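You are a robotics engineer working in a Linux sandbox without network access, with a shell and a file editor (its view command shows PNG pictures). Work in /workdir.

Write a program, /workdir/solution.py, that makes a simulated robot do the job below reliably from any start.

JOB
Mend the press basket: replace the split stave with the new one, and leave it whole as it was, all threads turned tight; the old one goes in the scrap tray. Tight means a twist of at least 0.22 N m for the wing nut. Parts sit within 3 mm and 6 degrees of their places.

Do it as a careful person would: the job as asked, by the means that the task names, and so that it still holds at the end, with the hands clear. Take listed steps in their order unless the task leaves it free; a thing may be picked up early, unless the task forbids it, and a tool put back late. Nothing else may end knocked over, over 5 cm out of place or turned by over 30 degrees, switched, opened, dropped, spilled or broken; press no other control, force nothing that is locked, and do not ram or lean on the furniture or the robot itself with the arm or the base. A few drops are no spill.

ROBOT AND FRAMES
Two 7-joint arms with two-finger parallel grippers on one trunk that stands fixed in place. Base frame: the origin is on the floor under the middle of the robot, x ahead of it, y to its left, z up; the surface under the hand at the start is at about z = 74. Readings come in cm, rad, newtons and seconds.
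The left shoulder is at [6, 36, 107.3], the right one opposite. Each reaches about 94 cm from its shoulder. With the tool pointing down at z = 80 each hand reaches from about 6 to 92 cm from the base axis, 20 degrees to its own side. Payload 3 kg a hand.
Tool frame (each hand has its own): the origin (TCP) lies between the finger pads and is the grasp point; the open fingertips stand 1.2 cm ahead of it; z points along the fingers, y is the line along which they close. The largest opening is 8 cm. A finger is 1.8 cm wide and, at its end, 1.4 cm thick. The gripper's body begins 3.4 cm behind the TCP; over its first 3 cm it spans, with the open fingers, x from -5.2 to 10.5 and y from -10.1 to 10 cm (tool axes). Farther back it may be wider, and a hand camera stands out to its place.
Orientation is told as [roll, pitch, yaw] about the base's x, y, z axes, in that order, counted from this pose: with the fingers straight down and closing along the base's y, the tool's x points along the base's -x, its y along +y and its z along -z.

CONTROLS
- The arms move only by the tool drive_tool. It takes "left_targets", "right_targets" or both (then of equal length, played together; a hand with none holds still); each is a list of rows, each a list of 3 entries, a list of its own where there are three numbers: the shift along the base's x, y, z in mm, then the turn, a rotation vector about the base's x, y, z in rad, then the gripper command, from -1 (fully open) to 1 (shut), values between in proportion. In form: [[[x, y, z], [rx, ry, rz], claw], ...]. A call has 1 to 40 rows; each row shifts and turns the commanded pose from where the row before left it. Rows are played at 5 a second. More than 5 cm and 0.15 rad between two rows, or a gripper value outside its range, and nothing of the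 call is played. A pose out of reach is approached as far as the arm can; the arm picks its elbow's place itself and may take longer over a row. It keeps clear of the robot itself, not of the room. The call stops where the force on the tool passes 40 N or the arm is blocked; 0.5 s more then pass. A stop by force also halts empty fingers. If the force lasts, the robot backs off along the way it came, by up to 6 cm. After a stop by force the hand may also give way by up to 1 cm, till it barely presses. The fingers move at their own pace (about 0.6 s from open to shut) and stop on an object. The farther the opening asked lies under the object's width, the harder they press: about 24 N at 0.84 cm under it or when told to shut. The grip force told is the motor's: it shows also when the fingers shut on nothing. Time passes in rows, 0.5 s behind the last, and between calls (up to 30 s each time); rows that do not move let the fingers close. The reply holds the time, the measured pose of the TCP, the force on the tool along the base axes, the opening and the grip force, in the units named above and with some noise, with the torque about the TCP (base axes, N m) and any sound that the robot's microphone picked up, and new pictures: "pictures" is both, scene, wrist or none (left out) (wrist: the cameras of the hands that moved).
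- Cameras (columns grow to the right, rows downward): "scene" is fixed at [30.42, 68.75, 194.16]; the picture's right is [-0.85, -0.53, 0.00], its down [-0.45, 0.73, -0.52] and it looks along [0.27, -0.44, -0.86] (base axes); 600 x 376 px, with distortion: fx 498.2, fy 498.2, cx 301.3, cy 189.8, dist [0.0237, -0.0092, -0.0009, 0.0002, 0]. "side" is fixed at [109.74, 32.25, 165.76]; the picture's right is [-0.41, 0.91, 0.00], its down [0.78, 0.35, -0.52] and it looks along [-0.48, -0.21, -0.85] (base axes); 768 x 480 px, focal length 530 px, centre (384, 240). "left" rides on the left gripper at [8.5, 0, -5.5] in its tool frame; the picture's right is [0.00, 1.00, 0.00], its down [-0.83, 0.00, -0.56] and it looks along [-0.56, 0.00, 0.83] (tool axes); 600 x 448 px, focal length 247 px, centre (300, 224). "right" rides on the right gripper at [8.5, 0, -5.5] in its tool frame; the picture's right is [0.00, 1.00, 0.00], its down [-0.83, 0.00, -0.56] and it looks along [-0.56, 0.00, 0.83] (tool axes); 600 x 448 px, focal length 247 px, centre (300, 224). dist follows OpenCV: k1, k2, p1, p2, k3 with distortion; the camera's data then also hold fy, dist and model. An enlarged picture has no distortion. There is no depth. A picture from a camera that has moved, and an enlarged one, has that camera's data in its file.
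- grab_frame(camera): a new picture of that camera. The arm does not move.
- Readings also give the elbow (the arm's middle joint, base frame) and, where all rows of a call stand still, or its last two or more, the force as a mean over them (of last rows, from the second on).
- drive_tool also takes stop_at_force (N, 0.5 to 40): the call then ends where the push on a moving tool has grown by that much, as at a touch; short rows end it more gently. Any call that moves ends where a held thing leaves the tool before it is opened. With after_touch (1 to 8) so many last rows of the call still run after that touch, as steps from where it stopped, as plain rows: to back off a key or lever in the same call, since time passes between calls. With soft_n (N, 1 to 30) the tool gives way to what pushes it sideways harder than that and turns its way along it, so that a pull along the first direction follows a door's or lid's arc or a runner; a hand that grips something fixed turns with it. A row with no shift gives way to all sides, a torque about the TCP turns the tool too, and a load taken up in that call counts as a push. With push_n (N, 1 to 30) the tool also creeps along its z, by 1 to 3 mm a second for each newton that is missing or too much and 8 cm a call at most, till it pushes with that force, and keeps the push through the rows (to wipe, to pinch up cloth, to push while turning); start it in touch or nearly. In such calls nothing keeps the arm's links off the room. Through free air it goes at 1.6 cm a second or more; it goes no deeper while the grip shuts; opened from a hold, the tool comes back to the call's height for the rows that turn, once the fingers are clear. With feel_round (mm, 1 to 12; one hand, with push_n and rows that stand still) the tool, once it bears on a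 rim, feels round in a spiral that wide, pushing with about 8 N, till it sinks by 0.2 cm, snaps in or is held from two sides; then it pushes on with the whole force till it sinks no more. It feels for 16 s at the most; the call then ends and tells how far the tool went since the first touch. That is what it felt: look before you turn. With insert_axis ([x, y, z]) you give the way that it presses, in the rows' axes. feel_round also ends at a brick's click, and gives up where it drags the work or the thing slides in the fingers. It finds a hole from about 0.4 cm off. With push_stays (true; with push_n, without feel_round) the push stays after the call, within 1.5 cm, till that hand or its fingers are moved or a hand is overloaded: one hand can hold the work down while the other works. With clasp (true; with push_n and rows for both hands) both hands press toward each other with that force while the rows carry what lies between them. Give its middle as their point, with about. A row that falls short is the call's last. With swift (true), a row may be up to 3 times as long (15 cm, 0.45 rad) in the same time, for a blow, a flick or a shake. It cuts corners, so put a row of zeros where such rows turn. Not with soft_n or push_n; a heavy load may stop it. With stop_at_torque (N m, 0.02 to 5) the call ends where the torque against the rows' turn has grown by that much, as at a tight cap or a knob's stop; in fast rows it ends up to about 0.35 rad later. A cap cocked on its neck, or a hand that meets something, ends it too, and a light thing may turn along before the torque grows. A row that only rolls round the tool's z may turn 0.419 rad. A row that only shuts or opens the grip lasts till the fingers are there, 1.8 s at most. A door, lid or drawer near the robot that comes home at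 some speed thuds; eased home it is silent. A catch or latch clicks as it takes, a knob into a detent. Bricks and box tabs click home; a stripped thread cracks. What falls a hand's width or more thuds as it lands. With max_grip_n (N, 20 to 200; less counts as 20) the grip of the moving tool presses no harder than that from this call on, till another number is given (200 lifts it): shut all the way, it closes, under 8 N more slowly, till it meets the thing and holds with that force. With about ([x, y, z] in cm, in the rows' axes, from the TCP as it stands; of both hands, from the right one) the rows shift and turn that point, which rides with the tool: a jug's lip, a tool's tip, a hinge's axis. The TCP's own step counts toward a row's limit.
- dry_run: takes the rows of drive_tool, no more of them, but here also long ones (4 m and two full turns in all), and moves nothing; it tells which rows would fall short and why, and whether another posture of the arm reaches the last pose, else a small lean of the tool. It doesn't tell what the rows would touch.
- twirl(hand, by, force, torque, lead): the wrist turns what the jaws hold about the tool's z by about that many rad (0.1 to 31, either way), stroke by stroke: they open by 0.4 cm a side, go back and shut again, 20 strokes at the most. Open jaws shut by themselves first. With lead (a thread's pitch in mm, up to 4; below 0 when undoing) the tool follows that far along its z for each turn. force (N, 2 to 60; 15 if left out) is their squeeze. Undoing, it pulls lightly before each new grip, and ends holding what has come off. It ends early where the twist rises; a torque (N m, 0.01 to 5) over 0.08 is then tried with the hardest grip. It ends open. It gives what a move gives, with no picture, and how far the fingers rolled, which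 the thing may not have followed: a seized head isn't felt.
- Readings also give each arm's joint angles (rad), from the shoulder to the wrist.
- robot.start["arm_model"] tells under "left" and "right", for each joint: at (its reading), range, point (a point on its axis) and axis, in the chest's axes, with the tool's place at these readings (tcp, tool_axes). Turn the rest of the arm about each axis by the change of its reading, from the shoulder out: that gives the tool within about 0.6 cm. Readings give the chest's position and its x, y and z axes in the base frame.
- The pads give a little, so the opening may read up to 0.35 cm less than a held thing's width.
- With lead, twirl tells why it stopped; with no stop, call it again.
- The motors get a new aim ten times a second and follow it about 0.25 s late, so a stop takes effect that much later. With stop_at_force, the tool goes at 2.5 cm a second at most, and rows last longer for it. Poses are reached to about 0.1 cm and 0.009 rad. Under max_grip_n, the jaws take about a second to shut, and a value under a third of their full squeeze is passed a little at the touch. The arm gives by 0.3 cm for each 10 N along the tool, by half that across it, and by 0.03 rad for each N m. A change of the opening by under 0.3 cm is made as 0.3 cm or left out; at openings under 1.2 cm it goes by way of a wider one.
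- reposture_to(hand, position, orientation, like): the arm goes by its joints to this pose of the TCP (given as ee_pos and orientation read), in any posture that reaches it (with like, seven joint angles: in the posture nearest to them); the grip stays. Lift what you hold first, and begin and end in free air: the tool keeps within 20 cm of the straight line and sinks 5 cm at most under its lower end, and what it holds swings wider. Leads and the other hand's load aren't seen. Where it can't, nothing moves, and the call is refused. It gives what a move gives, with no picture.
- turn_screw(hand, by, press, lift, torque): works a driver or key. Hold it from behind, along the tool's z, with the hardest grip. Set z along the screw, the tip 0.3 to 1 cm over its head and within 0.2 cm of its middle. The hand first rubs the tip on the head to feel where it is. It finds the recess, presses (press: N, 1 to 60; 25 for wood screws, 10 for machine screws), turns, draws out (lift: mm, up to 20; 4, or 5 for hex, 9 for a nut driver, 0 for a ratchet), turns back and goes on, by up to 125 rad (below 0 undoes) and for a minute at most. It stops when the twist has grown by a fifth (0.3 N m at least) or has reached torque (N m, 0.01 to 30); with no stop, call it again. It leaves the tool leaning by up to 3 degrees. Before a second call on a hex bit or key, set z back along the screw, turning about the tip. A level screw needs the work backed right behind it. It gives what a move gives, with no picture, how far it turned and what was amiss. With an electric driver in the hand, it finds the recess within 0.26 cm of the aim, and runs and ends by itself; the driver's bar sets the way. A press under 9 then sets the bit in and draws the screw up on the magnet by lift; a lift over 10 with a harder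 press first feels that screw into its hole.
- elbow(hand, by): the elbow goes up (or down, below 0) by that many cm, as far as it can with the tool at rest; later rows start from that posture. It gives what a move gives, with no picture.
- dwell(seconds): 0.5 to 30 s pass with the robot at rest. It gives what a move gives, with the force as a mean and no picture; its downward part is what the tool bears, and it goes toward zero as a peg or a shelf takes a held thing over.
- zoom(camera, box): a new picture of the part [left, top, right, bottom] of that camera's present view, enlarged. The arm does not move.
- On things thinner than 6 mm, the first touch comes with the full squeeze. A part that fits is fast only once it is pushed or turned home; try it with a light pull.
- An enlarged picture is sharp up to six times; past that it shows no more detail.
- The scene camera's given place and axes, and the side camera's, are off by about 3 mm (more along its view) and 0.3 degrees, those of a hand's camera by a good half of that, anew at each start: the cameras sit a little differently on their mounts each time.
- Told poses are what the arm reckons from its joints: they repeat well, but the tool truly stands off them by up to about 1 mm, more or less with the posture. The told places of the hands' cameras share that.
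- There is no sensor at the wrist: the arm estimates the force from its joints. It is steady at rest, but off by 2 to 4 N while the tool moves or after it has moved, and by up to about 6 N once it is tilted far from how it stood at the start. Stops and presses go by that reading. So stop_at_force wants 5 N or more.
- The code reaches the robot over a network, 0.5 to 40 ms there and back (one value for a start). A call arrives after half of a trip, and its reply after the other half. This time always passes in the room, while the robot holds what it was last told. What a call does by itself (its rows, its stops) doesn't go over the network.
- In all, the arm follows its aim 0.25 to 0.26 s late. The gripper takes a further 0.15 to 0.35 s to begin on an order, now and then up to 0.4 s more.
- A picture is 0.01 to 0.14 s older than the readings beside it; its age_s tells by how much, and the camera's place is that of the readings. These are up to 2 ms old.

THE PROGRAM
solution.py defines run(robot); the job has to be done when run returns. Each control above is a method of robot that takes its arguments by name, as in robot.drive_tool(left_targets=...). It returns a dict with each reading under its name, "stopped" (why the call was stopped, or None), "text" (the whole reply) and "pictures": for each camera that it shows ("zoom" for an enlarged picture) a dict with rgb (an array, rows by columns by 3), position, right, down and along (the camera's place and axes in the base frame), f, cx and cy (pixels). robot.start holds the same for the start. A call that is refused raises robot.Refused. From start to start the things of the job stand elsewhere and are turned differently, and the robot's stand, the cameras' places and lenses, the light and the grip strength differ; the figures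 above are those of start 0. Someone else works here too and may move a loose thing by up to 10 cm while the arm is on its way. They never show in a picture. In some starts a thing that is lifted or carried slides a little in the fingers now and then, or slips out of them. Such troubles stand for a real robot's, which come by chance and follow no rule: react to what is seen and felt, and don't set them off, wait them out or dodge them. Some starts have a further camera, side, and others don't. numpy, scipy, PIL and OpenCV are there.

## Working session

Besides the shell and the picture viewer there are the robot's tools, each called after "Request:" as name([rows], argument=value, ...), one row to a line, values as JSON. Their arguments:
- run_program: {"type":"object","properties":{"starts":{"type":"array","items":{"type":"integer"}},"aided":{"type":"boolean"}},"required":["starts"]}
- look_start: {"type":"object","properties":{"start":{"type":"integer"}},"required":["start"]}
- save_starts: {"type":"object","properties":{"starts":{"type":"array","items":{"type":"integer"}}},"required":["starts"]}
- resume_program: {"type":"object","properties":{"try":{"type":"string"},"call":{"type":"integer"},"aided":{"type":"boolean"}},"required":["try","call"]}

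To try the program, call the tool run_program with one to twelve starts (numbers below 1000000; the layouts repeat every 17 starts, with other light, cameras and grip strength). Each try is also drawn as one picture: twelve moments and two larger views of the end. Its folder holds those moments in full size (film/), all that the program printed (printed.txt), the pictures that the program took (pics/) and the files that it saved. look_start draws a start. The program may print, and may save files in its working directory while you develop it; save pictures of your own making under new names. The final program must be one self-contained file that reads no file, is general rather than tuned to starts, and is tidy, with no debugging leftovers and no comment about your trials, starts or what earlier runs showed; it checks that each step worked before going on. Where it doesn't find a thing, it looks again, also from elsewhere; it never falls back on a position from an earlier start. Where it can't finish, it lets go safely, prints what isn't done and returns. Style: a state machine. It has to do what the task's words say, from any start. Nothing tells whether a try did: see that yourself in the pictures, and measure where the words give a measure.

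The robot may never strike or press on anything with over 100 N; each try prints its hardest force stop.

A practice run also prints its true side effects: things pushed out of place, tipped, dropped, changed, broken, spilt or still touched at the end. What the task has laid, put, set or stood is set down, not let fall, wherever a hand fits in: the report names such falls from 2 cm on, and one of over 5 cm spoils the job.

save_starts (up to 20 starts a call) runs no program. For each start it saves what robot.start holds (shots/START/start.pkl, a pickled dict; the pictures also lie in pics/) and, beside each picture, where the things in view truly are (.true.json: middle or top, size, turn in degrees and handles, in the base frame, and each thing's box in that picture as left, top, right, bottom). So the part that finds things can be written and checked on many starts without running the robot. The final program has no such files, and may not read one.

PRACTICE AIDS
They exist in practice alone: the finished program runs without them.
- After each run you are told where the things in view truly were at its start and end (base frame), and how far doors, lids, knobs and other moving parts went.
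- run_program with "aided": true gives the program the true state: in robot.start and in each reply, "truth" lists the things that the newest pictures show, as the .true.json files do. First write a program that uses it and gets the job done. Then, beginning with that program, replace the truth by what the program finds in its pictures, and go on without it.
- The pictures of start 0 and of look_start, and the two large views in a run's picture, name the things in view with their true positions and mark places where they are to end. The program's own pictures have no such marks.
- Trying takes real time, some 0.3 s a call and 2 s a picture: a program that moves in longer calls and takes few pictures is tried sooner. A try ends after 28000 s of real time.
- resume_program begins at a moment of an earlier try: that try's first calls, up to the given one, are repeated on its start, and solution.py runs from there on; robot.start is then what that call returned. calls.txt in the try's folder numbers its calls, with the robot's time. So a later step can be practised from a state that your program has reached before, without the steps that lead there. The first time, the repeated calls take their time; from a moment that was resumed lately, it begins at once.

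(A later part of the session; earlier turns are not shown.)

Request:
run_program(starts=[21,29,30,31,32,33,17,18,19,20,22,23], aided=true)

```text
start 21: the program ran to its end; ended at 904 s after 453 calls; force stops 0; side effects: none; picture: runs/013_start21/film.png
truly, at the start (base frame, cm): juice pan middle [78.7, 18.0, 80.4], turned -76.0 degrees; new stave middle [82.4, 39.5, 79.8], turned -87.0 degrees; stave middle [74.9, 13.6, 80.0], turned -40.0 degrees; stave middle [78.2, 12.2, 80.0], turned -4.0 degrees; stave middle [81.7, 13.0, 80.0], turned 32.0 degrees; stave middle [84.1, 15.8, 80.0], turned 68.0 degrees; stave middle [84.3, 19.4, 80.0], turned 104.0 degrees; stave middle [82.4, 22.4, 80.0], turned 140.0 degrees; stave middle [79.1, 23.8, 80.0], turned 176.0 degrees; stave middle [75.6, 22.9, 80.0], turned -148.0 degrees; stave middle [73.3, 20.2, 80.0], turned -112.0 degrees; top hoop middle [78.7, 18.0, 84.6], turned -76.0 degrees; wing nut middle [76.7, 26.3, 86.6], turned -76.0 degrees; wing nut middle [80.7, 9.6, 86.6], turned -76.0 degrees; split stave middle [73.1, 16.6, 80.0], turned -76.0 degrees; basket scrap top [78.8, -11.0, 74.4], turned -57.0 degrees
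truly, at the end (base frame, cm): juice pan middle [78.6, 17.9, 80.4], turned -77.0 degrees; new stave middle [72.9, 16.7, 80.0], turned 103.0 degrees; stave middle [74.7, 13.6, 80.0], turned -42.0 degrees; stave middle [78.0, 12.2, 80.0], turned -5.0 degrees; stave middle [81.5, 13.0, 80.0], turned 31.0 degrees; stave middle [83.8, 15.7, 80.0], turned 67.0 degrees; stave middle [84.2, 19.2, 80.0], turned 103.0 degrees; stave middle [82.4, 22.3, 80.0], turned 138.0 degrees; stave middle [79.1, 23.7, 80.0], turned 175.0 degrees; stave middle [75.6, 22.9, 80.0], turned -149.0 degrees; stave middle [73.2, 20.2, 80.0], turned -113.0 degrees; top hoop middle [78.6, 17.9, 84.6], turned -77.0 degrees; wing nut middle [76.7, 26.3, 86.6], turned -111.0 degrees; wing nut middle [80.5, 9.5, 86.6], turned -103.0 degrees; split stave middle [77.9, -9.2, 75.7], turned 115.0 degrees; basket scrap top [78.8, -11.0, 74.4], turned -57.0 degrees
park_hoop: the hoop slipped out of the fingers
set_new_stave: the new stave slipped out of the fingers
perch_nut: the wing nut slipped out of the fingers
perch_nut: the wing nut did not go onto its rod
perch_nut: the wing nut slipped out of the fingers

start 29: the program ran to its end; ended at 357 s after 168 calls; force stops 0; side effects: none; picture: runs/013_start29/film.png
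truly, at the start (base frame, cm): juice pan middle [49.2, 14.0, 80.4], turned -85.0 degrees; new stave middle [48.8, 32.9, 79.8], turned -74.0 degrees; stave middle [44.8, 10.2, 80.0], turned -49.0 degrees; stave middle [47.9, 8.3, 80.0], turned -13.0 degrees; stave middle [51.4, 8.6, 80.0], turned 23.0 degrees; stave middle [54.2, 10.9, 80.0], turned 59.0 degrees; stave middle [55.0, 14.4, 80.0], turned 95.0 degrees; stave middle [53.6, 17.7, 80.0], turned 131.0 degrees; stave middle [50.6, 19.6, 80.0], turned 167.0 degrees; stave middle [47.0, 19.3, 80.0], turned -157.0 degrees; stave middle [44.3, 17.0, 80.0], turned -121.0 degrees; top hoop middle [49.2, 14.0, 84.6], turned -85.0 degrees; wing nut middle [48.5, 22.5, 86.6], turned -85.0 degrees; wing nut middle [49.9, 5.4, 86.6], turned -85.0 degrees; split stave middle [43.4, 13.5, 80.0], turned -85.0 degrees; basket scrap top [46.3, -20.8, 74.4], turned -83.0 degrees
truly, at the end (base frame, cm): juice pan middle [49.2, 14.0, 80.4], turned -85.0 degrees; new stave middle [48.8, 32.9, 79.8], turned -74.0 degrees; stave middle [44.9, 10.2, 80.0], turned -49.0 degrees; stave middle [47.9, 8.4, 80.0], turned -13.0 degrees; stave middle [51.5, 8.7, 80.0], turned 23.0 degrees; stave middle [54.2, 11.0, 80.0], turned 59.0 degrees; stave middle [55.0, 14.5, 80.0], turned 95.0 degrees; stave middle [53.6, 17.8, 80.0], turned 131.0 degrees; stave middle [50.6, 19.7, 80.0], turned 167.0 degrees; stave middle [47.0, 19.4, 80.0], turned -157.0 degrees; stave middle [44.3, 17.0, 80.0], turned -121.0 degrees; top hoop middle [49.2, 14.0, 84.6], turned -85.0 degrees; wing nut middle [42.0, 28.5, 74.8], turned 112.0 degrees; wing nut middle [50.0, 5.4, 86.6], turned -85.0 degrees; split stave middle [43.5, 13.5, 80.0], turned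 -85.0 degrees; basket scrap top [46.3, -20.8, 74.4], turned -83.0 degrees
park_nut: the wing nut slipped out of the fingers
park_nut: the right arm fell short of its pose
park_nut: the right arm fell short of its pose
park_nut: the right arm fell short of its pose
park_nut: the right arm fell short of its pose
park_nut: the right arm fell short of its pose
park_nut: the right arm fell short of its pose
park_nut: the right arm fell short of its pose
Not done: the split stave is not in the scrap tray; the new stave is not in the basket; not both wing nuts are tight
withdraw: the right arm fell short of its pose

start 30: the program ran to its end; ended at 913 s after 449 calls; force stops 0; side effects: none; picture: runs/013_start30/film.png
truly, at the start (base frame, cm): juice pan middle [59.1, -1.3, 80.4], turned -92.0 degrees; new stave middle [67.9, 24.6, 79.8], turned -87.0 degrees; stave middle [54.3, -4.6, 80.0], turned -56.0 degrees; stave middle [57.1, -6.8, 80.0], turned -20.0 degrees; stave middle [60.7, -6.9, 80.0], turned 16.0 degrees; stave middle [63.7, -4.9, 80.0], turned 52.0 degrees; stave middle [64.9, -1.5, 80.0], turned 88.0 degrees; stave middle [63.9, 1.9, 80.0], turned 124.0 degrees; stave middle [61.0, 4.1, 80.0], turned 160.0 degrees; stave middle [57.4, 4.2, 80.0], turned -164.0 degrees; stave middle [54.5, 2.2, 80.0], turned -128.0 degrees; top hoop middle [59.1, -1.3, 84.6], turned -92.0 degrees; wing nut middle [59.3, 7.3, 86.6], turned -92.0 degrees; wing nut middle [58.8, -9.9, 86.6], turned -92.0 degrees; split stave middle [53.3, -1.2, 80.0], turned -92.0 degrees; basket scrap top [82.5, -15.3, 74.4], turned -118.0 degrees
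truly, at the end (base frame, cm): juice pan middle [59.1, -1.2, 80.4], turned -91.0 degrees; new stave middle [53.2, -1.2, 80.0], turned -91.0 degrees; stave middle [54.3, -4.5, 80.0], turned -55.0 degrees; stave middle [57.2, -6.7, 80.0], turned -19.0 degrees; stave middle [60.8, -6.7, 80.0], turned 17.0 degrees; stave middle [63.7, -4.7, 80.0], turned 53.0 degrees; stave middle [64.9, -1.3, 80.0], turned 89.0 degrees; stave middle [63.8, 2.1, 80.0], turned 125.0 degrees; stave middle [61.0, 4.3, 80.0], turned 161.0 degrees; stave middle [57.4, 4.3, 80.0], turned -163.0 degrees; stave middle [54.4, 2.3, 80.0], turned -127.0 degrees; top hoop middle [59.0, -1.2, 84.6], turned -91.0 degrees; wing nut middle [59.2, 7.4, 86.6], turned 63.0 degrees; wing nut middle [58.9, -9.8, 86.6], turned -117.0 degrees; split stave middle [81.9, -16.7, 75.7], turned 73.0 degrees; basket scrap top [82.5, -15.3, 74.4], turned -118.0 degrees
park_nut: the wing nut slipped out of the fingers
set_new_stave: the new stave slipped out of the fingers
seat_hoop: the hoop slipped out of the fingers
perch_nut: the fingers did not shut properly on the wing nut
perch_nut: the right arm fell short of its pose
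perch_nut: the right arm fell short of its pose
perch_nut: the right arm fell short of its pose
perch_nut: the right arm fell short of its pose

start 31: the program ran to its end; ended at 849 s after 398 calls; force stops 0; side effects: none; picture: runs/013_start31/film.png
truly, at the start (base frame, cm): juice pan middle [70.3, 7.3, 80.4], turned -75.0 degrees; new stave middle [51.2, 20.8, 79.8], turned -102.0 degrees; stave middle [66.7, 2.7, 80.0], turned -39.0 degrees; stave middle [70.1, 1.5, 80.0], turned -3.0 degrees; stave middle [73.5, 2.4, 80.0], turned 33.0 degrees; stave middle [75.7, 5.2, 80.0], turned 69.0 degrees; stave middle [75.9, 8.8, 80.0], turned 105.0 degrees; stave middle [73.9, 11.8, 80.0], turned 141.0 degrees; stave middle [70.6, 13.1, 80.0], turned 177.0 degrees; stave middle [67.1, 12.1, 80.0], turned -147.0 degrees; stave middle [64.9, 9.3, 80.0], turned -111.0 degrees; top hoop middle [70.3, 7.3, 84.6], turned -75.0 degrees; wing nut middle [68.0, 15.5, 86.6], turned -75.0 degrees; wing nut middle [72.6, -1.0, 86.6], turned -75.0 degrees; split stave middle [64.7, 5.7, 80.0], turned -75.0 degrees; basket scrap top [87.7, -22.6, 74.4], turned -72.0 degrees
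truly, at the end (base frame, cm): juice pan middle [70.3, 7.3, 80.4], turned -74.0 degrees; new stave middle [64.8, 5.7, 80.0], turned -74.0 degrees; stave middle [66.8, 2.8, 80.0], turned -38.0 degrees; stave middle [70.1, 1.5, 80.0], turned -2.0 degrees; stave middle [73.6, 2.5, 80.0], turned 34.0 degrees; stave middle [75.8, 5.3, 80.0], turned 70.0 degrees; stave middle [75.9, 8.9, 80.0], turned 106.0 degrees; stave middle [73.9, 11.9, 80.0], turned 142.0 degrees; stave middle [70.6, 13.1, 80.0], turned 178.0 degrees; stave middle [67.1, 12.1, 80.0], turned -146.0 degrees; stave middle [64.9, 9.3, 80.0], turned -110.0 degrees; top hoop middle [70.4, 7.4, 84.6], turned -74.0 degrees; wing nut middle [68.0, 15.6, 86.6], turned 78.0 degrees; wing nut middle [72.7, -0.9, 86.6], turned -104.0 degrees; split stave middle [87.1, -21.0, 75.7], turned 112.0 degrees; basket scrap top [87.7, -22.6, 74.4], turned -72.0 degrees
park_hoop: the hoop slipped out of the fingers
set_new_stave: the new stave slipped out of the fingers
perch_nut: the wing nut slipped out of the fingers
perch_nut: the fingers did not shut properly on the wing nut

start 32: the program ran to its end; ended at 1104 s after 521 calls; force stops 0; side effects: none; picture: runs/013_start32/film.png
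truly, at the start (base frame, cm): juice pan middle [55.3, 8.1, 80.4], turned -76.0 degrees; new stave middle [61.9, 33.2, 79.8], turned -58.0 degrees; stave middle [51.6, 3.7, 80.0], turned -40.0 degrees; stave middle [54.9, 2.4, 80.0], turned -4.0 degrees; stave middle [58.4, 3.3, 80.0], turned 32.0 degrees; stave middle [60.7, 6.0, 80.0], turned 68.0 degrees; stave middle [60.9, 9.6, 80.0], turned 104.0 degrees; stave middle [59.0, 12.6, 80.0], turned 140.0 degrees; stave middle [55.7, 13.9, 80.0], turned 176.0 degrees; stave middle [52.2, 13.0, 80.0], turned -148.0 degrees; stave middle [49.9, 10.3, 80.0], turned -112.0 degrees; top hoop middle [55.3, 8.1, 84.6], turned -76.0 degrees; wing nut middle [53.2, 16.5, 86.6], turned -76.0 degrees; wing nut middle [57.5, -0.2, 86.6], turned -76.0 degrees; split stave middle [49.7, 6.7, 80.0], turned -76.0 degrees; basket scrap top [81.9, -18.1, 74.4], turned -94.0 degrees
truly, at the end (base frame, cm): juice pan middle [55.4, 8.2, 80.4], turned -76.0 degrees; new stave middle [49.7, 6.8, 80.0], turned -76.0 degrees; stave middle [51.7, 3.7, 80.0], turned -40.0 degrees; stave middle [55.0, 2.4, 80.0], turned -4.0 degrees; stave middle [58.5, 3.3, 80.0], turned 32.0 degrees; stave middle [60.7, 6.1, 80.0], turned 68.0 degrees; stave middle [61.0, 9.6, 80.0], turned 104.0 degrees; stave middle [59.1, 12.7, 80.0], turned 140.0 degrees; stave middle [55.7, 14.0, 80.0], turned 176.0 degrees; stave middle [52.3, 13.1, 80.0], turned -148.0 degrees; stave middle [50.0, 10.3, 80.0], turned -112.0 degrees; top hoop middle [55.3, 8.2, 84.6], turned -76.0 degrees; wing nut middle [53.2, 16.5, 86.6], turned -104.0 degrees; wing nut middle [57.5, -0.1, 86.6], turned 85.0 degrees; split stave middle [80.5, -18.1, 75.7], turned 179.0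 degrees; basket scrap top [81.9, -18.1, 74.4], turned -94.0 degrees
park_nut: the wing nut slipped out of the fingers
park_nut: no hand could get at the wing nut
park_nut: no hand could get at the wing nut
park_nut: the wing nut slipped out of the fingers
scrap_stave: the split stave slipped out of the fingers
seat_hoop: the hoop slipped out of the fingers
perch_nut: the fingers did not shut properly on the wing nut
perch_nut: the fingers did not shut properly on the wing nut
perch_nut: no hand could get at the wing nut
perch_nut: the fingers did not shut properly on the wing nut

start 33: the program ran to its end; ended at 844 s after 385 calls; force stops 0; side effects: basket split stave was dropped, not set down; picture: runs/013_start33/film.png
truly, at the start (base frame, cm): juice pan middle [71.4, 4.9, 80.4], turned -79.0 degrees; new stave middle [60.0, 23.8, 79.8], turned -101.0 degrees; stave middle [67.4, 0.6, 80.0], turned -43.0 degrees; stave middle [70.7, -0.9, 80.0], turned -7.0 degrees; stave middle [74.2, -0.2, 80.0], turned 29.0 degrees; stave middle [76.7, 2.4, 80.0], turned 65.0 degrees; stave middle [77.1, 6.0, 80.0], turned 101.0 degrees; stave middle [75.4, 9.1, 80.0], turned 137.0 degrees; stave middle [72.1, 10.6, 80.0], turned 173.0 degrees; stave middle [68.6, 9.9, 80.0], turned -151.0 degrees; stave middle [66.1, 7.3, 80.0], turned -115.0 degrees; top hoop middle [71.4, 4.9, 84.6], turned -79.0 degrees; wing nut middle [69.8, 13.3, 86.6], turned -79.0 degrees; wing nut middle [73.0, -3.6, 86.6], turned -79.0 degrees; split stave middle [65.7, 3.8, 80.0], turned -79.0 degrees; basket scrap top [65.2, -31.0, 74.4], turned -81.0 degrees
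truly, at the end (base frame, cm): juice pan middle [71.5, 4.8, 80.4], turned -79.0 degrees; new stave middle [60.0, 23.8, 79.8], turned -101.0 degrees; stave middle [67.6, 0.6, 80.0], turned -43.0 degrees; stave middle [70.9, -0.9, 80.0], turned -7.0 degrees; stave middle [74.4, -0.2, 80.0], turned 29.0 degrees; stave middle [76.8, 2.4, 80.0], turned 65.0 degrees; stave middle [77.2, 5.9, 80.0], turned 101.0 degrees; stave middle [75.5, 9.1, 80.0], turned 137.0 degrees; stave middle [72.2, 10.6, 80.0], turned 173.0 degrees; stave middle [68.7, 9.9, 80.0], turned -151.0 degrees; stave middle [66.3, 7.3, 80.0], turned -115.0 degrees; top hoop middle [66.9, 47.9, 74.8], turned -45.0 degrees; wing nut middle [76.9, 29.0, 75.2], turned 120.0 degrees; wing nut middle [57.0, -14.0, 75.2], turned -135.0 degrees; split stave middle [59.2, 2.3, 76.2], turned -76.0 degrees; basket scrap top [65.2, -31.0, 74.4], turned -81.0 degrees
unscrew: the wing nut does not turn
unscrew: the wing nut does not turn
scrap_stave: the split stave slipped out of the fingers
scrap_stave: the split stave is not to be seen
scrap_stave: the split stave is not to be seen
scrap_stave: the split stave is not to be seen
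scrap_stave: the split stave is not to be seen
scrap_stave: the split stave is not to be seen
scrap_stave: the split stave is not to be seen
scrap_stave: the split stave is not to be seen
Not done: the split stave is not in the scrap tray; the new stave is not in the basket; the hoop is not on the basket; not both wing nuts are tight

start 17: the program ran to its end; ended at 827 s after 371 calls; force stops 0; side effects: basket split stave on the floor; picture: runs/013_start17/film.png
truly, at the start (base frame, cm): juice pan middle [69.5, 13.3, 80.4], turned -108.0 degrees; new stave middle [62.3, 36.3, 79.8], turned -88.0 degrees; stave middle [63.9, 11.5, 80.0], turned -72.0 degrees; stave middle [66.0, 8.6, 80.0], turned -36.0 degrees; stave middle [69.4, 7.5, 80.0], turned 0.0 degrees; stave middle [72.9, 8.6, 80.0], turned 36.0 degrees; stave middle [75.0, 11.5, 80.0], turned 72.0 degrees; stave middle [75.0, 15.0, 80.0], turned 108.0 degrees; stave middle [72.9, 18.0, 80.0], turned 144.0 degrees; stave middle [69.5, 19.1, 80.0], turned 180.0 degrees; stave middle [66.1, 18.0, 80.0], turned -144.0 degrees; top hoop middle [69.5, 13.3, 84.6], turned -108.0 degrees; wing nut middle [72.1, 21.4, 86.6], turned -108.0 degrees; wing nut middle [66.8, 5.1, 86.6], turned -108.0 degrees; split stave middle [64.0, 15.1, 80.0], turned -108.0 degrees; basket scrap top [68.7, -14.2, 74.4], turned -53.0 degrees
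truly, at the end (base frame, cm): juice pan middle [69.4, 13.3, 80.4], turned -109.0 degrees; new stave middle [62.3, 36.3, 79.8], turned -88.0 degrees; stave middle [63.9, 11.6, 80.0], turned -73.0 degrees; stave middle [66.0, 8.6, 80.0], turned -37.0 degrees; stave middle [69.4, 7.5, 80.0], turned -1.0 degrees; stave middle [72.8, 8.5, 80.0], turned 35.0 degrees; stave middle [74.9, 11.4, 80.0], turned 71.0 degrees; stave middle [75.0, 15.0, 80.0], turned 107.0 degrees; stave middle [72.9, 17.9, 80.0], turned 143.0 degrees; stave middle [69.5, 19.1, 80.0], turned 179.0 degrees; stave middle [66.1, 18.0, 80.0], turned -145.0 degrees; top hoop middle [67.0, 60.9, 74.8], turned -60.0 degrees; wing nut middle [76.0, 46.0, 75.2], turned 135.0 degrees; wing nut middle [78.0, 36.1, 75.2], turned 150.0 degrees; basket scrap top [68.7, -14.2, 74.4], turned -53.0 degrees
park_nut: the wing nut slipped out of the fingers
scrap_stave: the split stave slipped out of the fingers
scrap_stave: the split stave is not to be seen
scrap_stave: the split stave is not to be seen
scrap_stave: the split stave is not to be seen
scrap_stave: the split stave is not to be seen
scrap_stave: the split stave is not to be seen
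scrap_stave: the split stave is not to be seen
scrap_stave: the split stave is not to be seen
Not done: the split stave is not in the scrap tray; the new stave is not in the basket; the hoop is not on the basket; not both wing nuts are tight

start 18: the program ran to its end; ended at 1234 s after 565 calls; force stops 3, the hardest at 40 N; side effects: none; picture: runs/013_start18/film.png
truly, at the start (base frame, cm): juice pan middle [43.8, 2.7, 80.4], turned -64.0 degrees; new stave middle [53.0, 23.0, 79.8], turned -101.0 degrees; stave middle [41.0, -2.4, 80.0], turned -28.0 degrees; stave middle [44.6, -3.1, 80.0], turned 8.0 degrees; stave middle [47.8, -1.5, 80.0], turned 44.0 degrees; stave middle [49.5, 1.6, 80.0], turned 80.0 degrees; stave middle [49.0, 5.2, 80.0], turned 116.0 degrees; stave middle [46.5, 7.8, 80.0], turned 152.0 degrees; stave middle [43.0, 8.4, 80.0], turned -172.0 degrees; stave middle [39.8, 6.9, 80.0], turned -136.0 degrees; stave middle [38.1, 3.7, 80.0], turned -100.0 degrees; top hoop middle [43.8, 2.7, 84.6], turned -64.0 degrees; wing nut middle [40.1, 10.5, 86.6], turned -64.0 degrees; wing nut middle [47.5, -5.1, 86.6], turned -64.0 degrees; split stave middle [38.6, 0.2, 80.0], turned -64.0 degrees; basket scrap top [64.7, -25.3, 74.4], turned -91.0 degrees
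truly, at the end (base frame, cm): juice pan middle [43.6, 2.7, 80.4], turned -65.0 degrees; new stave middle [38.4, 0.2, 80.0], turned -65.0 degrees; stave middle [40.9, -2.4, 80.0], turned -29.0 degrees; stave middle [44.4, -3.1, 80.0], turned 7.0 degrees; stave middle [47.6, -1.5, 80.0], turned 43.0 degrees; stave middle [49.3, 1.6, 80.0], turned 80.0 degrees; stave middle [48.9, 5.2, 80.0], turned 115.0 degrees; stave middle [46.4, 7.8, 80.0], turned 151.0 degrees; stave middle [42.9, 8.4, 80.0], turned -172.0 degrees; stave middle [39.7, 6.9, 80.0], turned -136.0 degrees; top hoop middle [43.6, 2.6, 84.6], turned -64.0 degrees; wing nut middle [39.9, 10.5, 86.6], turned 86.0 degrees; wing nut middle [61.3, -9.1, 74.9], turned 101.0 degrees; split stave middle [64.8, -23.7, 75.7], turned 79.0 degrees; basket scrap top [64.7, -25.3, 74.4], turned -91.0 degrees
park_hoop: the hoop slipped out of the fingers
scrap_stave: the split stave slipped out of the fingers
set_new_stave: the new stave slipped out of the fingers
seat_hoop: the hoop slipped out of the fingers
perch_nut: the wing nut slipped out of the fingers
perch_nut: no hand could get at the wing nut
perch_nut: no hand could get at the wing nut
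perch_nut: no hand could get at the wing nut
recover: the right arm was stopped in row 1 (right hand): the force on the tool passed its limit at 40 N (the readings are from after the stop); the commanded pose is now the measured one
perch_nut: the wing nut slipped out of the fingers
perch_nut: the left arm was stopped in row 1 (left hand): the force on the tool passed its limit at 40 N (the readings are from after the stop); the commanded pose is now the measured one
perch_nut: no hand could get at the wing nut
perch_nut: no hand could get at the wing nut
perch_nut: no hand could get at the wing nut
perch_nut: no hand could get at the wing nut
perch_nut: no hand could get at the wing nut
perch_nut: the left arm was stopped in row 1 (left hand): the force on the tool passed its limit at 40 N (the readings are from after the stop); the commanded pose is now the measured one
Not done: not both wing nuts are tight

start 19: the program ran to its end; ended at 925 s after 430 calls; force stops 0; side effects: none; picture: runs/013_start19/film.png
truly, at the start (base frame, cm): juice pan middle [65.0, 11.4, 80.4], turned -48.0 degrees; new stave middle [48.9, 36.1, 79.8], turned -99.0 degrees; stave middle [63.8, 5.8, 80.0], turned -12.0 degrees; stave middle [67.4, 6.2, 80.0], turned 24.0 degrees; stave middle [70.1, 8.6, 80.0], turned 60.0 degrees; stave middle [70.8, 12.1, 80.0], turned 96.0 degrees; stave middle [69.3, 15.3, 80.0], turned 132.0 degrees; stave middle [66.2, 17.1, 80.0], turned 168.0 degrees; stave middle [62.6, 16.7, 80.0], turned -156.0 degrees; stave middle [60.0, 14.3, 80.0], turned -120.0 degrees; stave middle [59.3, 10.8, 80.0], turned -84.0 degrees; top hoop middle [65.0, 11.4, 84.6], turned -48.0 degrees; wing nut middle [59.2, 17.8, 86.6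], turned -48.0 degrees; wing nut middle [70.8, 5.1, 86.6], turned -48.0 degrees; split stave middle [60.7, 7.5, 80.0], turned -48.0 degrees; basket scrap top [64.2, -16.3, 74.4], turned -86.0 degrees
truly, at the end (base frame, cm): juice pan middle [64.9, 11.4, 80.4], turned -48.0 degrees; new stave middle [60.7, 7.5, 80.0], turned 132.0 degrees; stave middle [63.7, 5.7, 80.0], turned -12.0 degrees; stave middle [67.3, 6.1, 80.0], turned 24.0 degrees; stave middle [70.0, 8.5, 80.0], turned 60.0 degrees; stave middle [70.7, 12.0, 80.0], turned 96.0 degrees; stave middle [69.2, 15.3, 80.0], turned 132.0 degrees; stave middle [66.1, 17.1, 80.0], turned 168.0 degrees; stave middle [62.5, 16.7, 80.0], turned -156.0 degrees; stave middle [59.9, 14.3, 80.0], turned -120.0 degrees; stave middle [59.2, 10.8, 80.0], turned -84.0 degrees; top hoop middle [64.9, 11.4, 84.6], turned -48.0 degrees; wing nut middle [59.1, 17.8, 86.6], turned 104.0 degrees; wing nut middle [70.7, 5.0, 86.6], turned 106.0 degrees; split stave middle [64.3, -16.4, 75.0], turned -176.0 degrees; basket scrap top [64.2, -16.3, 74.4], turned -86.0 degrees
park_hoop: the hoop slipped out of the fingers
scrap_stave: the split stave slipped out of the fingers
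scrap_stave: no hand could get at the split stave
set_new_stave: the new stave slipped out of the fingers
set_new_stave: the new stave slipped out of the fingers
set_new_stave: the new stave slipped out of the fingers

start 20: the program ran to its end; ended at 914 s after 429 calls; force stops 0; side effects: none; picture: runs/013_start20/film.png
truly, at the start (base frame, cm): juice pan middle [67.6, 12.5, 80.4], turned -94.0 degrees; new stave middle [66.6, 33.2, 79.8], turned -87.0 degrees; stave middle [62.7, 9.5, 80.0], turned -58.0 degrees; stave middle [65.4, 7.1, 80.0], turned -22.0 degrees; stave middle [69.0, 6.9, 80.0], turned 14.0 degrees; stave middle [72.0, 8.8, 80.0], turned 50.0 degrees; stave middle [73.4, 12.1, 80.0], turned 86.0 degrees; stave middle [72.5, 15.6, 80.0], turned 122.0 degrees; stave middle [69.8, 17.9, 80.0], turned 158.0 degrees; stave middle [66.2, 18.1, 80.0], turned -166.0 degrees; stave middle [63.2, 16.3, 80.0], turned -130.0 degrees; top hoop middle [67.6, 12.5, 84.6], turned -94.0 degrees; wing nut middle [68.3, 21.1, 86.6], turned -94.0 degrees; wing nut middle [67.0, 3.9, 86.6], turned -94.0 degrees; split stave middle [61.8, 13.0, 80.0], turned -94.0 degrees; basket scrap top [76.3, -13.1, 74.4], turned -100.0 degrees
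truly, at the end (base frame, cm): juice pan middle [67.5, 12.6, 80.4], turned -94.0 degrees; new stave middle [61.7, 13.0, 80.0], turned -94.0 degrees; stave middle [62.6, 9.5, 80.0], turned -58.0 degrees; stave middle [65.4, 7.2, 80.0], turned -22.0 degrees; stave middle [68.9, 7.0, 80.0], turned 14.0 degrees; stave middle [72.0, 8.9, 80.0], turned 50.0 degrees; stave middle [73.3, 12.2, 80.0], turned 86.0 degrees; stave middle [72.4, 15.7, 80.0], turned 122.0 degrees; stave middle [69.7, 18.0, 80.0], turned 158.0 degrees; stave middle [66.1, 18.2, 80.0], turned -166.0 degrees; stave middle [63.1, 16.3, 80.0], turned -130.0 degrees; top hoop middle [67.5, 12.7, 84.6], turned -94.0 degrees; wing nut middle [68.1, 21.2, 86.6], turned 58.0 degrees; wing nut middle [66.9, 4.0, 86.6], turned -125.0 degrees; split stave middle [76.4, -13.1, 75.0], turned -70.0 degrees; basket scrap top [76.3, -13.1, 74.4], turned -100.0 degrees
park_nut: the wing nut slipped out of the fingers
scrap_stave: the split stave slipped out of the fingers
scrap_stave: no hand could get at the split stave
seat_hoop: the hoop slipped out of the fingers
perch_nut: the wing nut slipped out of the fingers

start 22: the program ran to its end; ended at 593 s after 294 calls; force stops 0; side effects: none; picture: runs/013_start22/film.png
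truly, at the start (base frame, cm): juice pan middle [72.2, 3.3, 80.4], turned -121.0 degrees; new stave middle [52.3, 20.8, 79.8], turned -88.0 degrees; stave middle [66.4, 2.8, 80.0], turned -85.0 degrees; stave middle [67.8, -0.5, 80.0], turned -49.0 degrees; stave middle [70.9, -2.3, 80.0], turned -13.0 degrees; stave middle [74.4, -2.0, 80.0], turned 23.0 degrees; stave middle [77.2, 0.4, 80.0], turned 59.0 degrees; stave middle [78.0, 3.9, 80.0], turned 95.0 degrees; stave middle [76.6, 7.2, 80.0], turned 131.0 degrees; stave middle [73.5, 9.0, 80.0], turned 167.0 degrees; stave middle [69.9, 8.7, 80.0], turned -157.0 degrees; top hoop middle [72.2, 3.3, 84.6], turned -121.0 degrees; wing nut middle [76.6, 10.7, 86.6], turned -121.0 degrees; wing nut middle [67.8, -4.0, 86.6], turned -121.0 degrees; split stave middle [67.2, 6.3, 80.0], turned -121.0 degrees; basket scrap top [67.5, -25.8, 74.4], turned -105.0 degrees
truly, at the end (base frame, cm): juice pan middle [72.2, 3.4, 80.4], turned -120.0 degrees; new stave middle [67.2, 6.3, 80.0], turned 60.0 degrees; stave middle [66.4, 2.8, 80.0], turned -84.0 degrees; stave middle [67.8, -0.4, 80.0], turned -48.0 degrees; stave middle [70.9, -2.3, 80.0], turned -12.0 degrees; stave middle [74.5, -1.9, 80.0], turned 24.0 degrees; stave middle [77.2, 0.5, 80.0], turned 60.0 degrees; stave middle [78.0, 4.0, 80.0], turned 96.0 degrees; stave middle [76.5, 7.2, 80.0], turned 132.0 degrees; stave middle [73.4, 9.1, 80.0], turned 168.0 degrees; stave middle [69.9, 8.7, 80.0], turned -157.0 degrees; top hoop middle [72.2, 3.4, 84.6], turned -120.0 degrees; wing nut middle [55.9, 39.0, 75.2], turned 120.0 degrees; wing nut middle [54.9, -13.1, 75.2], turned 75.0 degrees; split stave middle [67.6, -25.9, 75.0], turned 75.0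 degrees; basket scrap top [67.5, -25.8, 74.4], turned -105.0 degrees
scrap_stave: the split stave slipped out of the fingers
set_new_stave: the new stave slipped out of the fingers
perch_nut: the left arm fell short of its pose
perch_nut: the left arm fell short of its pose
perch_nut: the left arm fell short of its pose
perch_nut: the left arm fell short of its pose
perch_nut: the left arm fell short of its pose
perch_nut: the left arm fell short of its pose
perch_nut: the left arm fell short of its pose
perch_nut: the left arm fell short of its pose
Not done: not both wing nuts are tight
withdraw: the left arm fell short of its pose

start 23: the program ran to its end; ended at 977 s after 442 calls; force stops 0; side effects: none; picture: runs/013_start23/film.png
truly, at the start (base frame, cm): juice pan middle [74.3, -4.2, 80.4], turned -119.0 degrees; new stave middle [73.8, 20.8, 79.8], turned -50.0 degrees; stave middle [68.6, -4.9, 80.0], turned -83.0 degrees; stave middle [70.1, -8.1, 80.0], turned -47.0 degrees; stave middle [73.2, -9.9, 80.0], turned -11.0 degrees; stave middle [76.8, -9.4, 80.0], turned 25.0 degrees; stave middle [79.4, -7.0, 80.0], turned 61.0 degrees; stave middle [80.1, -3.5, 80.0], turned 97.0 degrees; stave middle [78.6, -0.2, 80.0], turned 133.0 degrees; stave middle [75.4, 1.5, 80.0], turned 169.0 degrees; stave middle [71.9, 1.1, 80.0], turned -155.0 degrees; top hoop middle [74.3, -4.2, 84.6], turned -119.0 degrees; wing nut middle [78.5, 3.3, 86.6], turned -119.0 degrees; wing nut middle [70.2, -11.7, 86.6], turned -119.0 degrees; split stave middle [69.3, -1.4, 80.0], turned -119.0 degrees; basket scrap top [79.6, -34.4, 74.4], turned -117.0 degrees
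truly, at the end (base frame, cm): juice pan middle [74.3, -4.1, 80.4], turned -119.0 degrees; new stave middle [69.2, -1.4, 80.0], turned -118.0 degrees; stave middle [68.6, -4.9, 80.0], turned -83.0 degrees; stave middle [70.1, -8.1, 80.0], turned -47.0 degrees; stave middle [73.2, -9.8, 80.0], turned -11.0 degrees; stave middle [76.8, -9.4, 80.0], turned 25.0 degrees; stave middle [79.4, -6.9, 80.0], turned 61.0 degrees; stave middle [80.1, -3.4, 80.0], turned 97.0 degrees; stave middle [78.5, -0.1, 80.0], turned 133.0 degrees; stave middle [75.4, 1.6, 80.0], turned 169.0 degrees; stave middle [71.8, 1.1, 80.0], turned -155.0 degrees; top hoop middle [74.3, -4.1, 84.6], turned -118.0 degrees; wing nut middle [78.4, 3.4, 86.6], turned 32.0 degrees; wing nut middle [70.2, -11.7, 86.6], turned -153.0 degrees; split stave middle [79.6, -34.3, 75.7], turned -94.0 degrees; basket scrap top [79.6, -34.4, 74.4], turned -117.0 degrees
park_nut: the wing nut slipped out of the fingers
scrap_stave: the split stave slipped out of the fingers
scrap_stave: no hand could get at the split stave
set_new_stave: the new stave slipped out of the fingers
set_new_stave: no hand could get at the new stave
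seat_hoop: the hoop slipped out of the fingers
```

```bash
cd /workdir
for s in 29 22 30; do echo "=== $s"; grep -B7 -m1 "fell short" runs/013_start$s/log.txt | grep -v "look\|^      fit_about\|likely" | sed -e "s/ \[('.*$//" | cut -c1-330; grep "out of reach" runs/013_start$s/log.txt | sed -n 2,3p | cut -c1-330; done
```

```text
=== 29
      fit_shape sight [49.04, 13.86, 74.34] yaw 95.0 tilt 0.0 sup 0.87 n 1114  0.0s
#77 r t 162.2 [49.18, 14.02, 95.17] [-0.002, 0.009, 2.154] F [-2.2, -0.9, 1.2] T -0.03 w 8.0 q7 -1.166   
#79 r t 164.4 [49.19, 14.07, 95.12] [0.002, -0.004, -0.14] F [-0.7, -1.5, 2.2] T -0.03 w 8.0 q7 1.005   
      fit_shape calibrate [49.31, 14.07, 74.34] yaw 94.9 tilt 0.0 sup 0.86 n 3323 [-0.0487, 0.1965, 0.1633, -0.0027, -0.0005, -0.0004] 0.2s
#81 r t 168.9 [43.73, 24.39, 94.43] [0.002, 0.386, 1.782] F [-0.6, -0.7, 2.6] T 0.0 w 0.0 q7 -0.583   ['right hand out of reach, approached as far as the arm can: row 16 (row 16: the arm would meet the other arm; short by 0.3 cm and 0.052 rad)']
!! choose_grip the right arm fell short of its pose
#95 r t 199.2 [40.9, 23.43, 95.41] [-0.006, 0.508, 2.417] F [-1.1, -0.4, 4.7] T 0.04 w 0.0 q7 -0.998   ['right hand out of reach, approached as far as the arm can: row 20 (row 20: the arm would meet the other arm; short by 1.9 cm and 0.07 rad)']
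#109 r t 228.7 [40.93, 23.17, 95.4] [0.003, 0.51, 2.408] F [-2.6, -2.0, 4.0] T 0.09 w 0.0 q7 -1.025   ['right hand out of reach, approached as far as the arm can: row 20 (row 20: the arm would meet the other arm; short by 2.3 cm and 0.087 rad)']
=== 22
      fit_shape sight [72.26, 3.51, 74.01] yaw -120.4 tilt 0.0 sup 0.85 n 1000  0.0s
      fit_shape sight [72.26, 3.51, 74.01] yaw -120.4 tilt 0.0 sup 0.85 n 1000  0.0s
      best_fit measure_on_basket [72.27, 3.49, 83.8] yaw -120.4 tilt 0.2 sup 0.92 n 459  0.0s
== perch_nut
== pick_up wing nut
      -> choose_grip [left; grip([0.0, 0.0, 1.7] yaw 90.0 tilt 180.0 w4.2 usual True)]  0.2s
#277 l t 574.2 [67.47, -1.12, 93.94] [-0.001, 0.0, -0.396] F [1.6, -0.3, 0.4] T 0.04 w 3.86 q7 0.686   ['left hand out of reach, approached as far as the arm can: row 3 (row 3: joint 1 at its end (1 is at the shoulder); short by 3.6 cm and 0.017 rad)']
!! pick_up the left arm fell short of its pose
#279 l t 576.8 [66.95, -1.51, 93.83] [-0.002, 0.0, -0.539] F [0.8, 0.9, -0.1] T 0.08 w 5.46 q7 0.557   ['left hand out of reach, approached as far as the arm can: row 2 (row 2: joint 1 at its end (1 is at the shoulder); short by 0.8 cm and 0.122 rad)']
#281 l t 579.4 [66.44, -1.88, 93.7] [-0.002, -0.002, -0.665] F [2.4, 1.4, -0.1] T 0.03 w 7.06 q7 0.445   ['left hand out of reach, approached as far as the arm can: row 2 (row 2: joint 1 at its end (1 is at the shoulder); short by 0.9 cm and 0.14 rad)']
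=== 30
#312 r t 625.4 [48.24, 21.26, 76.88] [0.077, 0.789, 2.97] F [-0.4, -2.6, 3.3] T 0.17 w 4.06 q7 -0.958 {'stop_at_force': 8}  
#313 r t 627.4 [48.28, 21.27, 76.14] [0.073, 0.796, 2.967] F [-1.1, -3.3, 2.4] T 0.18 w 4.06 q7 -0.944 {'stop_at_force': 6} stopped in row 7 (right hand): the force on the tool changed by as much as was asked; the commanded pose now lies on the row's lin 
      -> lower 0.06  0.0s
#314 r t 629.1 [48.33, 21.38, 80.6] [0.078, 0.787, 2.972] F [-0.4, -2.1, 2.9] T 0.09 w 5.63 q7 -0.997   
== pick_up wing nut
      -> choose_grip [right; grip([0.0, 0.0, 1.7] yaw -90.0 tilt 180.0 w4.2 usual True)]  0.2s
#315 r t 631.3 [48.31, 21.4, 94.66] [0.061, 0.682, 2.576] F [0.6, -1.0, 2.8] T 0.0 w 5.63 q7 -1.033   ['right hand out of reach, approached as far as the arm can: row 8 (row 8: the arm would meet the other arm; short by 0.1 cm and 0.14 rad)']
!! pick_up the right arm fell short of its pose
#317 r t 633.7 [48.32, 21.4, 94.68] [0.061, 0.684, 2.576] F [0.6, -1.0, 2.8] T 0.01 w 7.24 q7 -1.033   ['right hand out of reach, approached as far as the arm can: row 1 (row 1: the arm would meet the other arm; short by 0.0 cm and 0.14 rad)']
#319 r t 636.1 [48.32, 21.4, 94.68] [0.061, 0.684, 2.576] F [0.5, -1.1, 2.8] T 0.01 w 8.01 q7 -1.033   ['right hand out of reach, approached as far as the arm can: row 1 (row 1: the arm would meet the other arm; short by 0.0 cm and 0.14 rad)']
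```

```bash
cd /workdir && grep -B12 -A3 -m2 "does not turn" runs/013_start33/log.txt | sed -e "s/ \[('.*$//" | cut -c1-200 | grep -v "fit_shape\|look"; grep -h "stop_at_torque': 1.1" runs/01[23]_start*/log.txt | awk '{print $15, $16,$17}' | tr '\n' ' ' | cut -c1-900
```

```text
#12 l t 19.2 [69.95, 13.24, 90.55] [0.0, 0.002, -1.381] F [0.6, -0.3, 2.0] T 0.01 w 8.0 q7 -0.895   
      best_fit measure_on_basket [69.9, 13.31, 84.96] yaw 101.0 tilt 0.0 sup 0.95 n 153  0.1s
#15 l t 20.9 [69.86, 13.33, 90.55] [-0.002, 0.002, -1.379] F [-0.4, 0.0, 1.1] T 0.0 w 5.69 q7 -0.895   
#16 l t 23.0 [69.86, 13.24, 86.67] [-0.002, 0.002, -1.379] F [0.3, -1.1, -0.3] T 0.11 w 5.69 q7 -0.881 {'stop_at_force': 9}  
#17 l t 24.7 [69.78, 13.29, 86.61] [-0.004, 0.003, -1.379] F [-1.6, -3.2, 0.2] T 0.17 w 2.18 q7 -0.881   
#18 l t 25.8 [69.64, 13.64, 86.56] [-0.011, 0.009, -1.211] F [-4.7, 6.6, 2.9] T -0.54 w 2.38 q7 -0.733 {'stop_at_torque': 1.1} stopped in row 3 (left hand): the torque grew by the amount asked; the co
#19 l t 27.9 [69.81, 13.28, 90.45] [-0.007, 0.002, -1.194] F [0.5, -1.4, -1.3] T 0.07 w 5.73 q7 -0.73   
!! unscrew the wing nut does not turn
== recover
#20 l t 29.6 [69.83, 13.26, 91.04] [-0.007, 0.002, -1.194] F [1.1, 0.5, -0.7] T 0.19 w 7.33 q7 -0.731   
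== unscrew
#21 l t 30.6 [69.89, 13.29, 90.52] [0.0, 0.004, -1.213] F [1.0, -1.9, -0.9] T 0.14 w 7.33 q7 -0.74   
      best_fit measure_on_basket [69.86, 13.3, 84.94] yaw -78.7 tilt 0.0 sup 0.91 n 163  0.1s
#24 l t 32.4 [69.85, 13.29, 90.51] [0.002, -0.002, -1.373] F [0.7, 0.3, -1.0] T 0.19 w 5.73 q7 -0.892   
#25 l t 34.5 [69.82, 13.22, 86.58] [0.002, -0.002, -1.373] F [1.1, -0.3, 1.5] T -0.07 w 5.73 q7 -0.878 {'stop_at_force': 9}  
#26 l t 36.2 [69.77, 13.2, 86.56] [0.002, -0.002, -1.373] F [-1.4, -0.9, 0.4] T -0.07 w 2.18 q7 -0.878   
#27 l t 37.3 [69.65, 13.52, 86.56] [-0.004, 0.002, -1.201] F [-2.7, 5.2, 2.4] T -0.45 w 2.38 q7 -0.724 {'stop_at_torque': 1.1} stopped in row 3 (left hand): the torque grew by the amount asked; the co
#28 l t 39.6 [69.76, 13.26, 90.42] [-0.004, 0.002, -1.183] F [1.4, -0.6, -1.2] T 0.08 w 5.73 q7 -0.719   
!! unscrew the wing nut does not turn
== recover
#29 l t 41.1 [69.78, 13.28, 91.04] [-0.004, 0.002, -1.183] F [-0.1, -0.5, -0.2] T 0.12 w 7.33 q7 -0.721   
== unscrew
T 0.05 w T 0.06 w T 0.0 w T 0.14 w T -0.03 w T 0.06 w T 0.2 w T 0.2 w T -0.14 w T -0.05 w T 0.05 w T 0.22 w T 0.09 w T 0.0 w T -0.05 w T -0.07 w T -0.08 w T -0.23 w T -0.02 w T 0.07 w T 0.1 w T -0.03 w T 0.12 w T 0.2 w T -0.05 w T -0.14 w T 0.08 w T -0.05 w T -0.19 w T 0.12 w T -0.05 w T -0.2 w T -0.01 w T 0.13 w T 0.02 w T 0.13 w T 0.04 w T 0.0 w T -0.07 w T -0.08 w T 0.1 w T 0.01 w T 0.05 w T 0.25 w T 0.24 w T -0.54 w T -0.45 w T 0.09 w T 0.07 w 
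```

```bash
cd /workdir && ls && wc -l src/*
```

```text
dev
old
pics
runs
shots
solution.py
src
start0
  103 src/10_geometry.py
  122 src/20_shapes.py
  110 src/30_parts.py
  178 src/35_view.py
  177 src/40_fit.py
  262 src/50_arm.py
  321 src/60_bench.py
  192 src/65_handling.py
   52 src/70_scrap.py
  410 src/80_job.py
 1927 total
```

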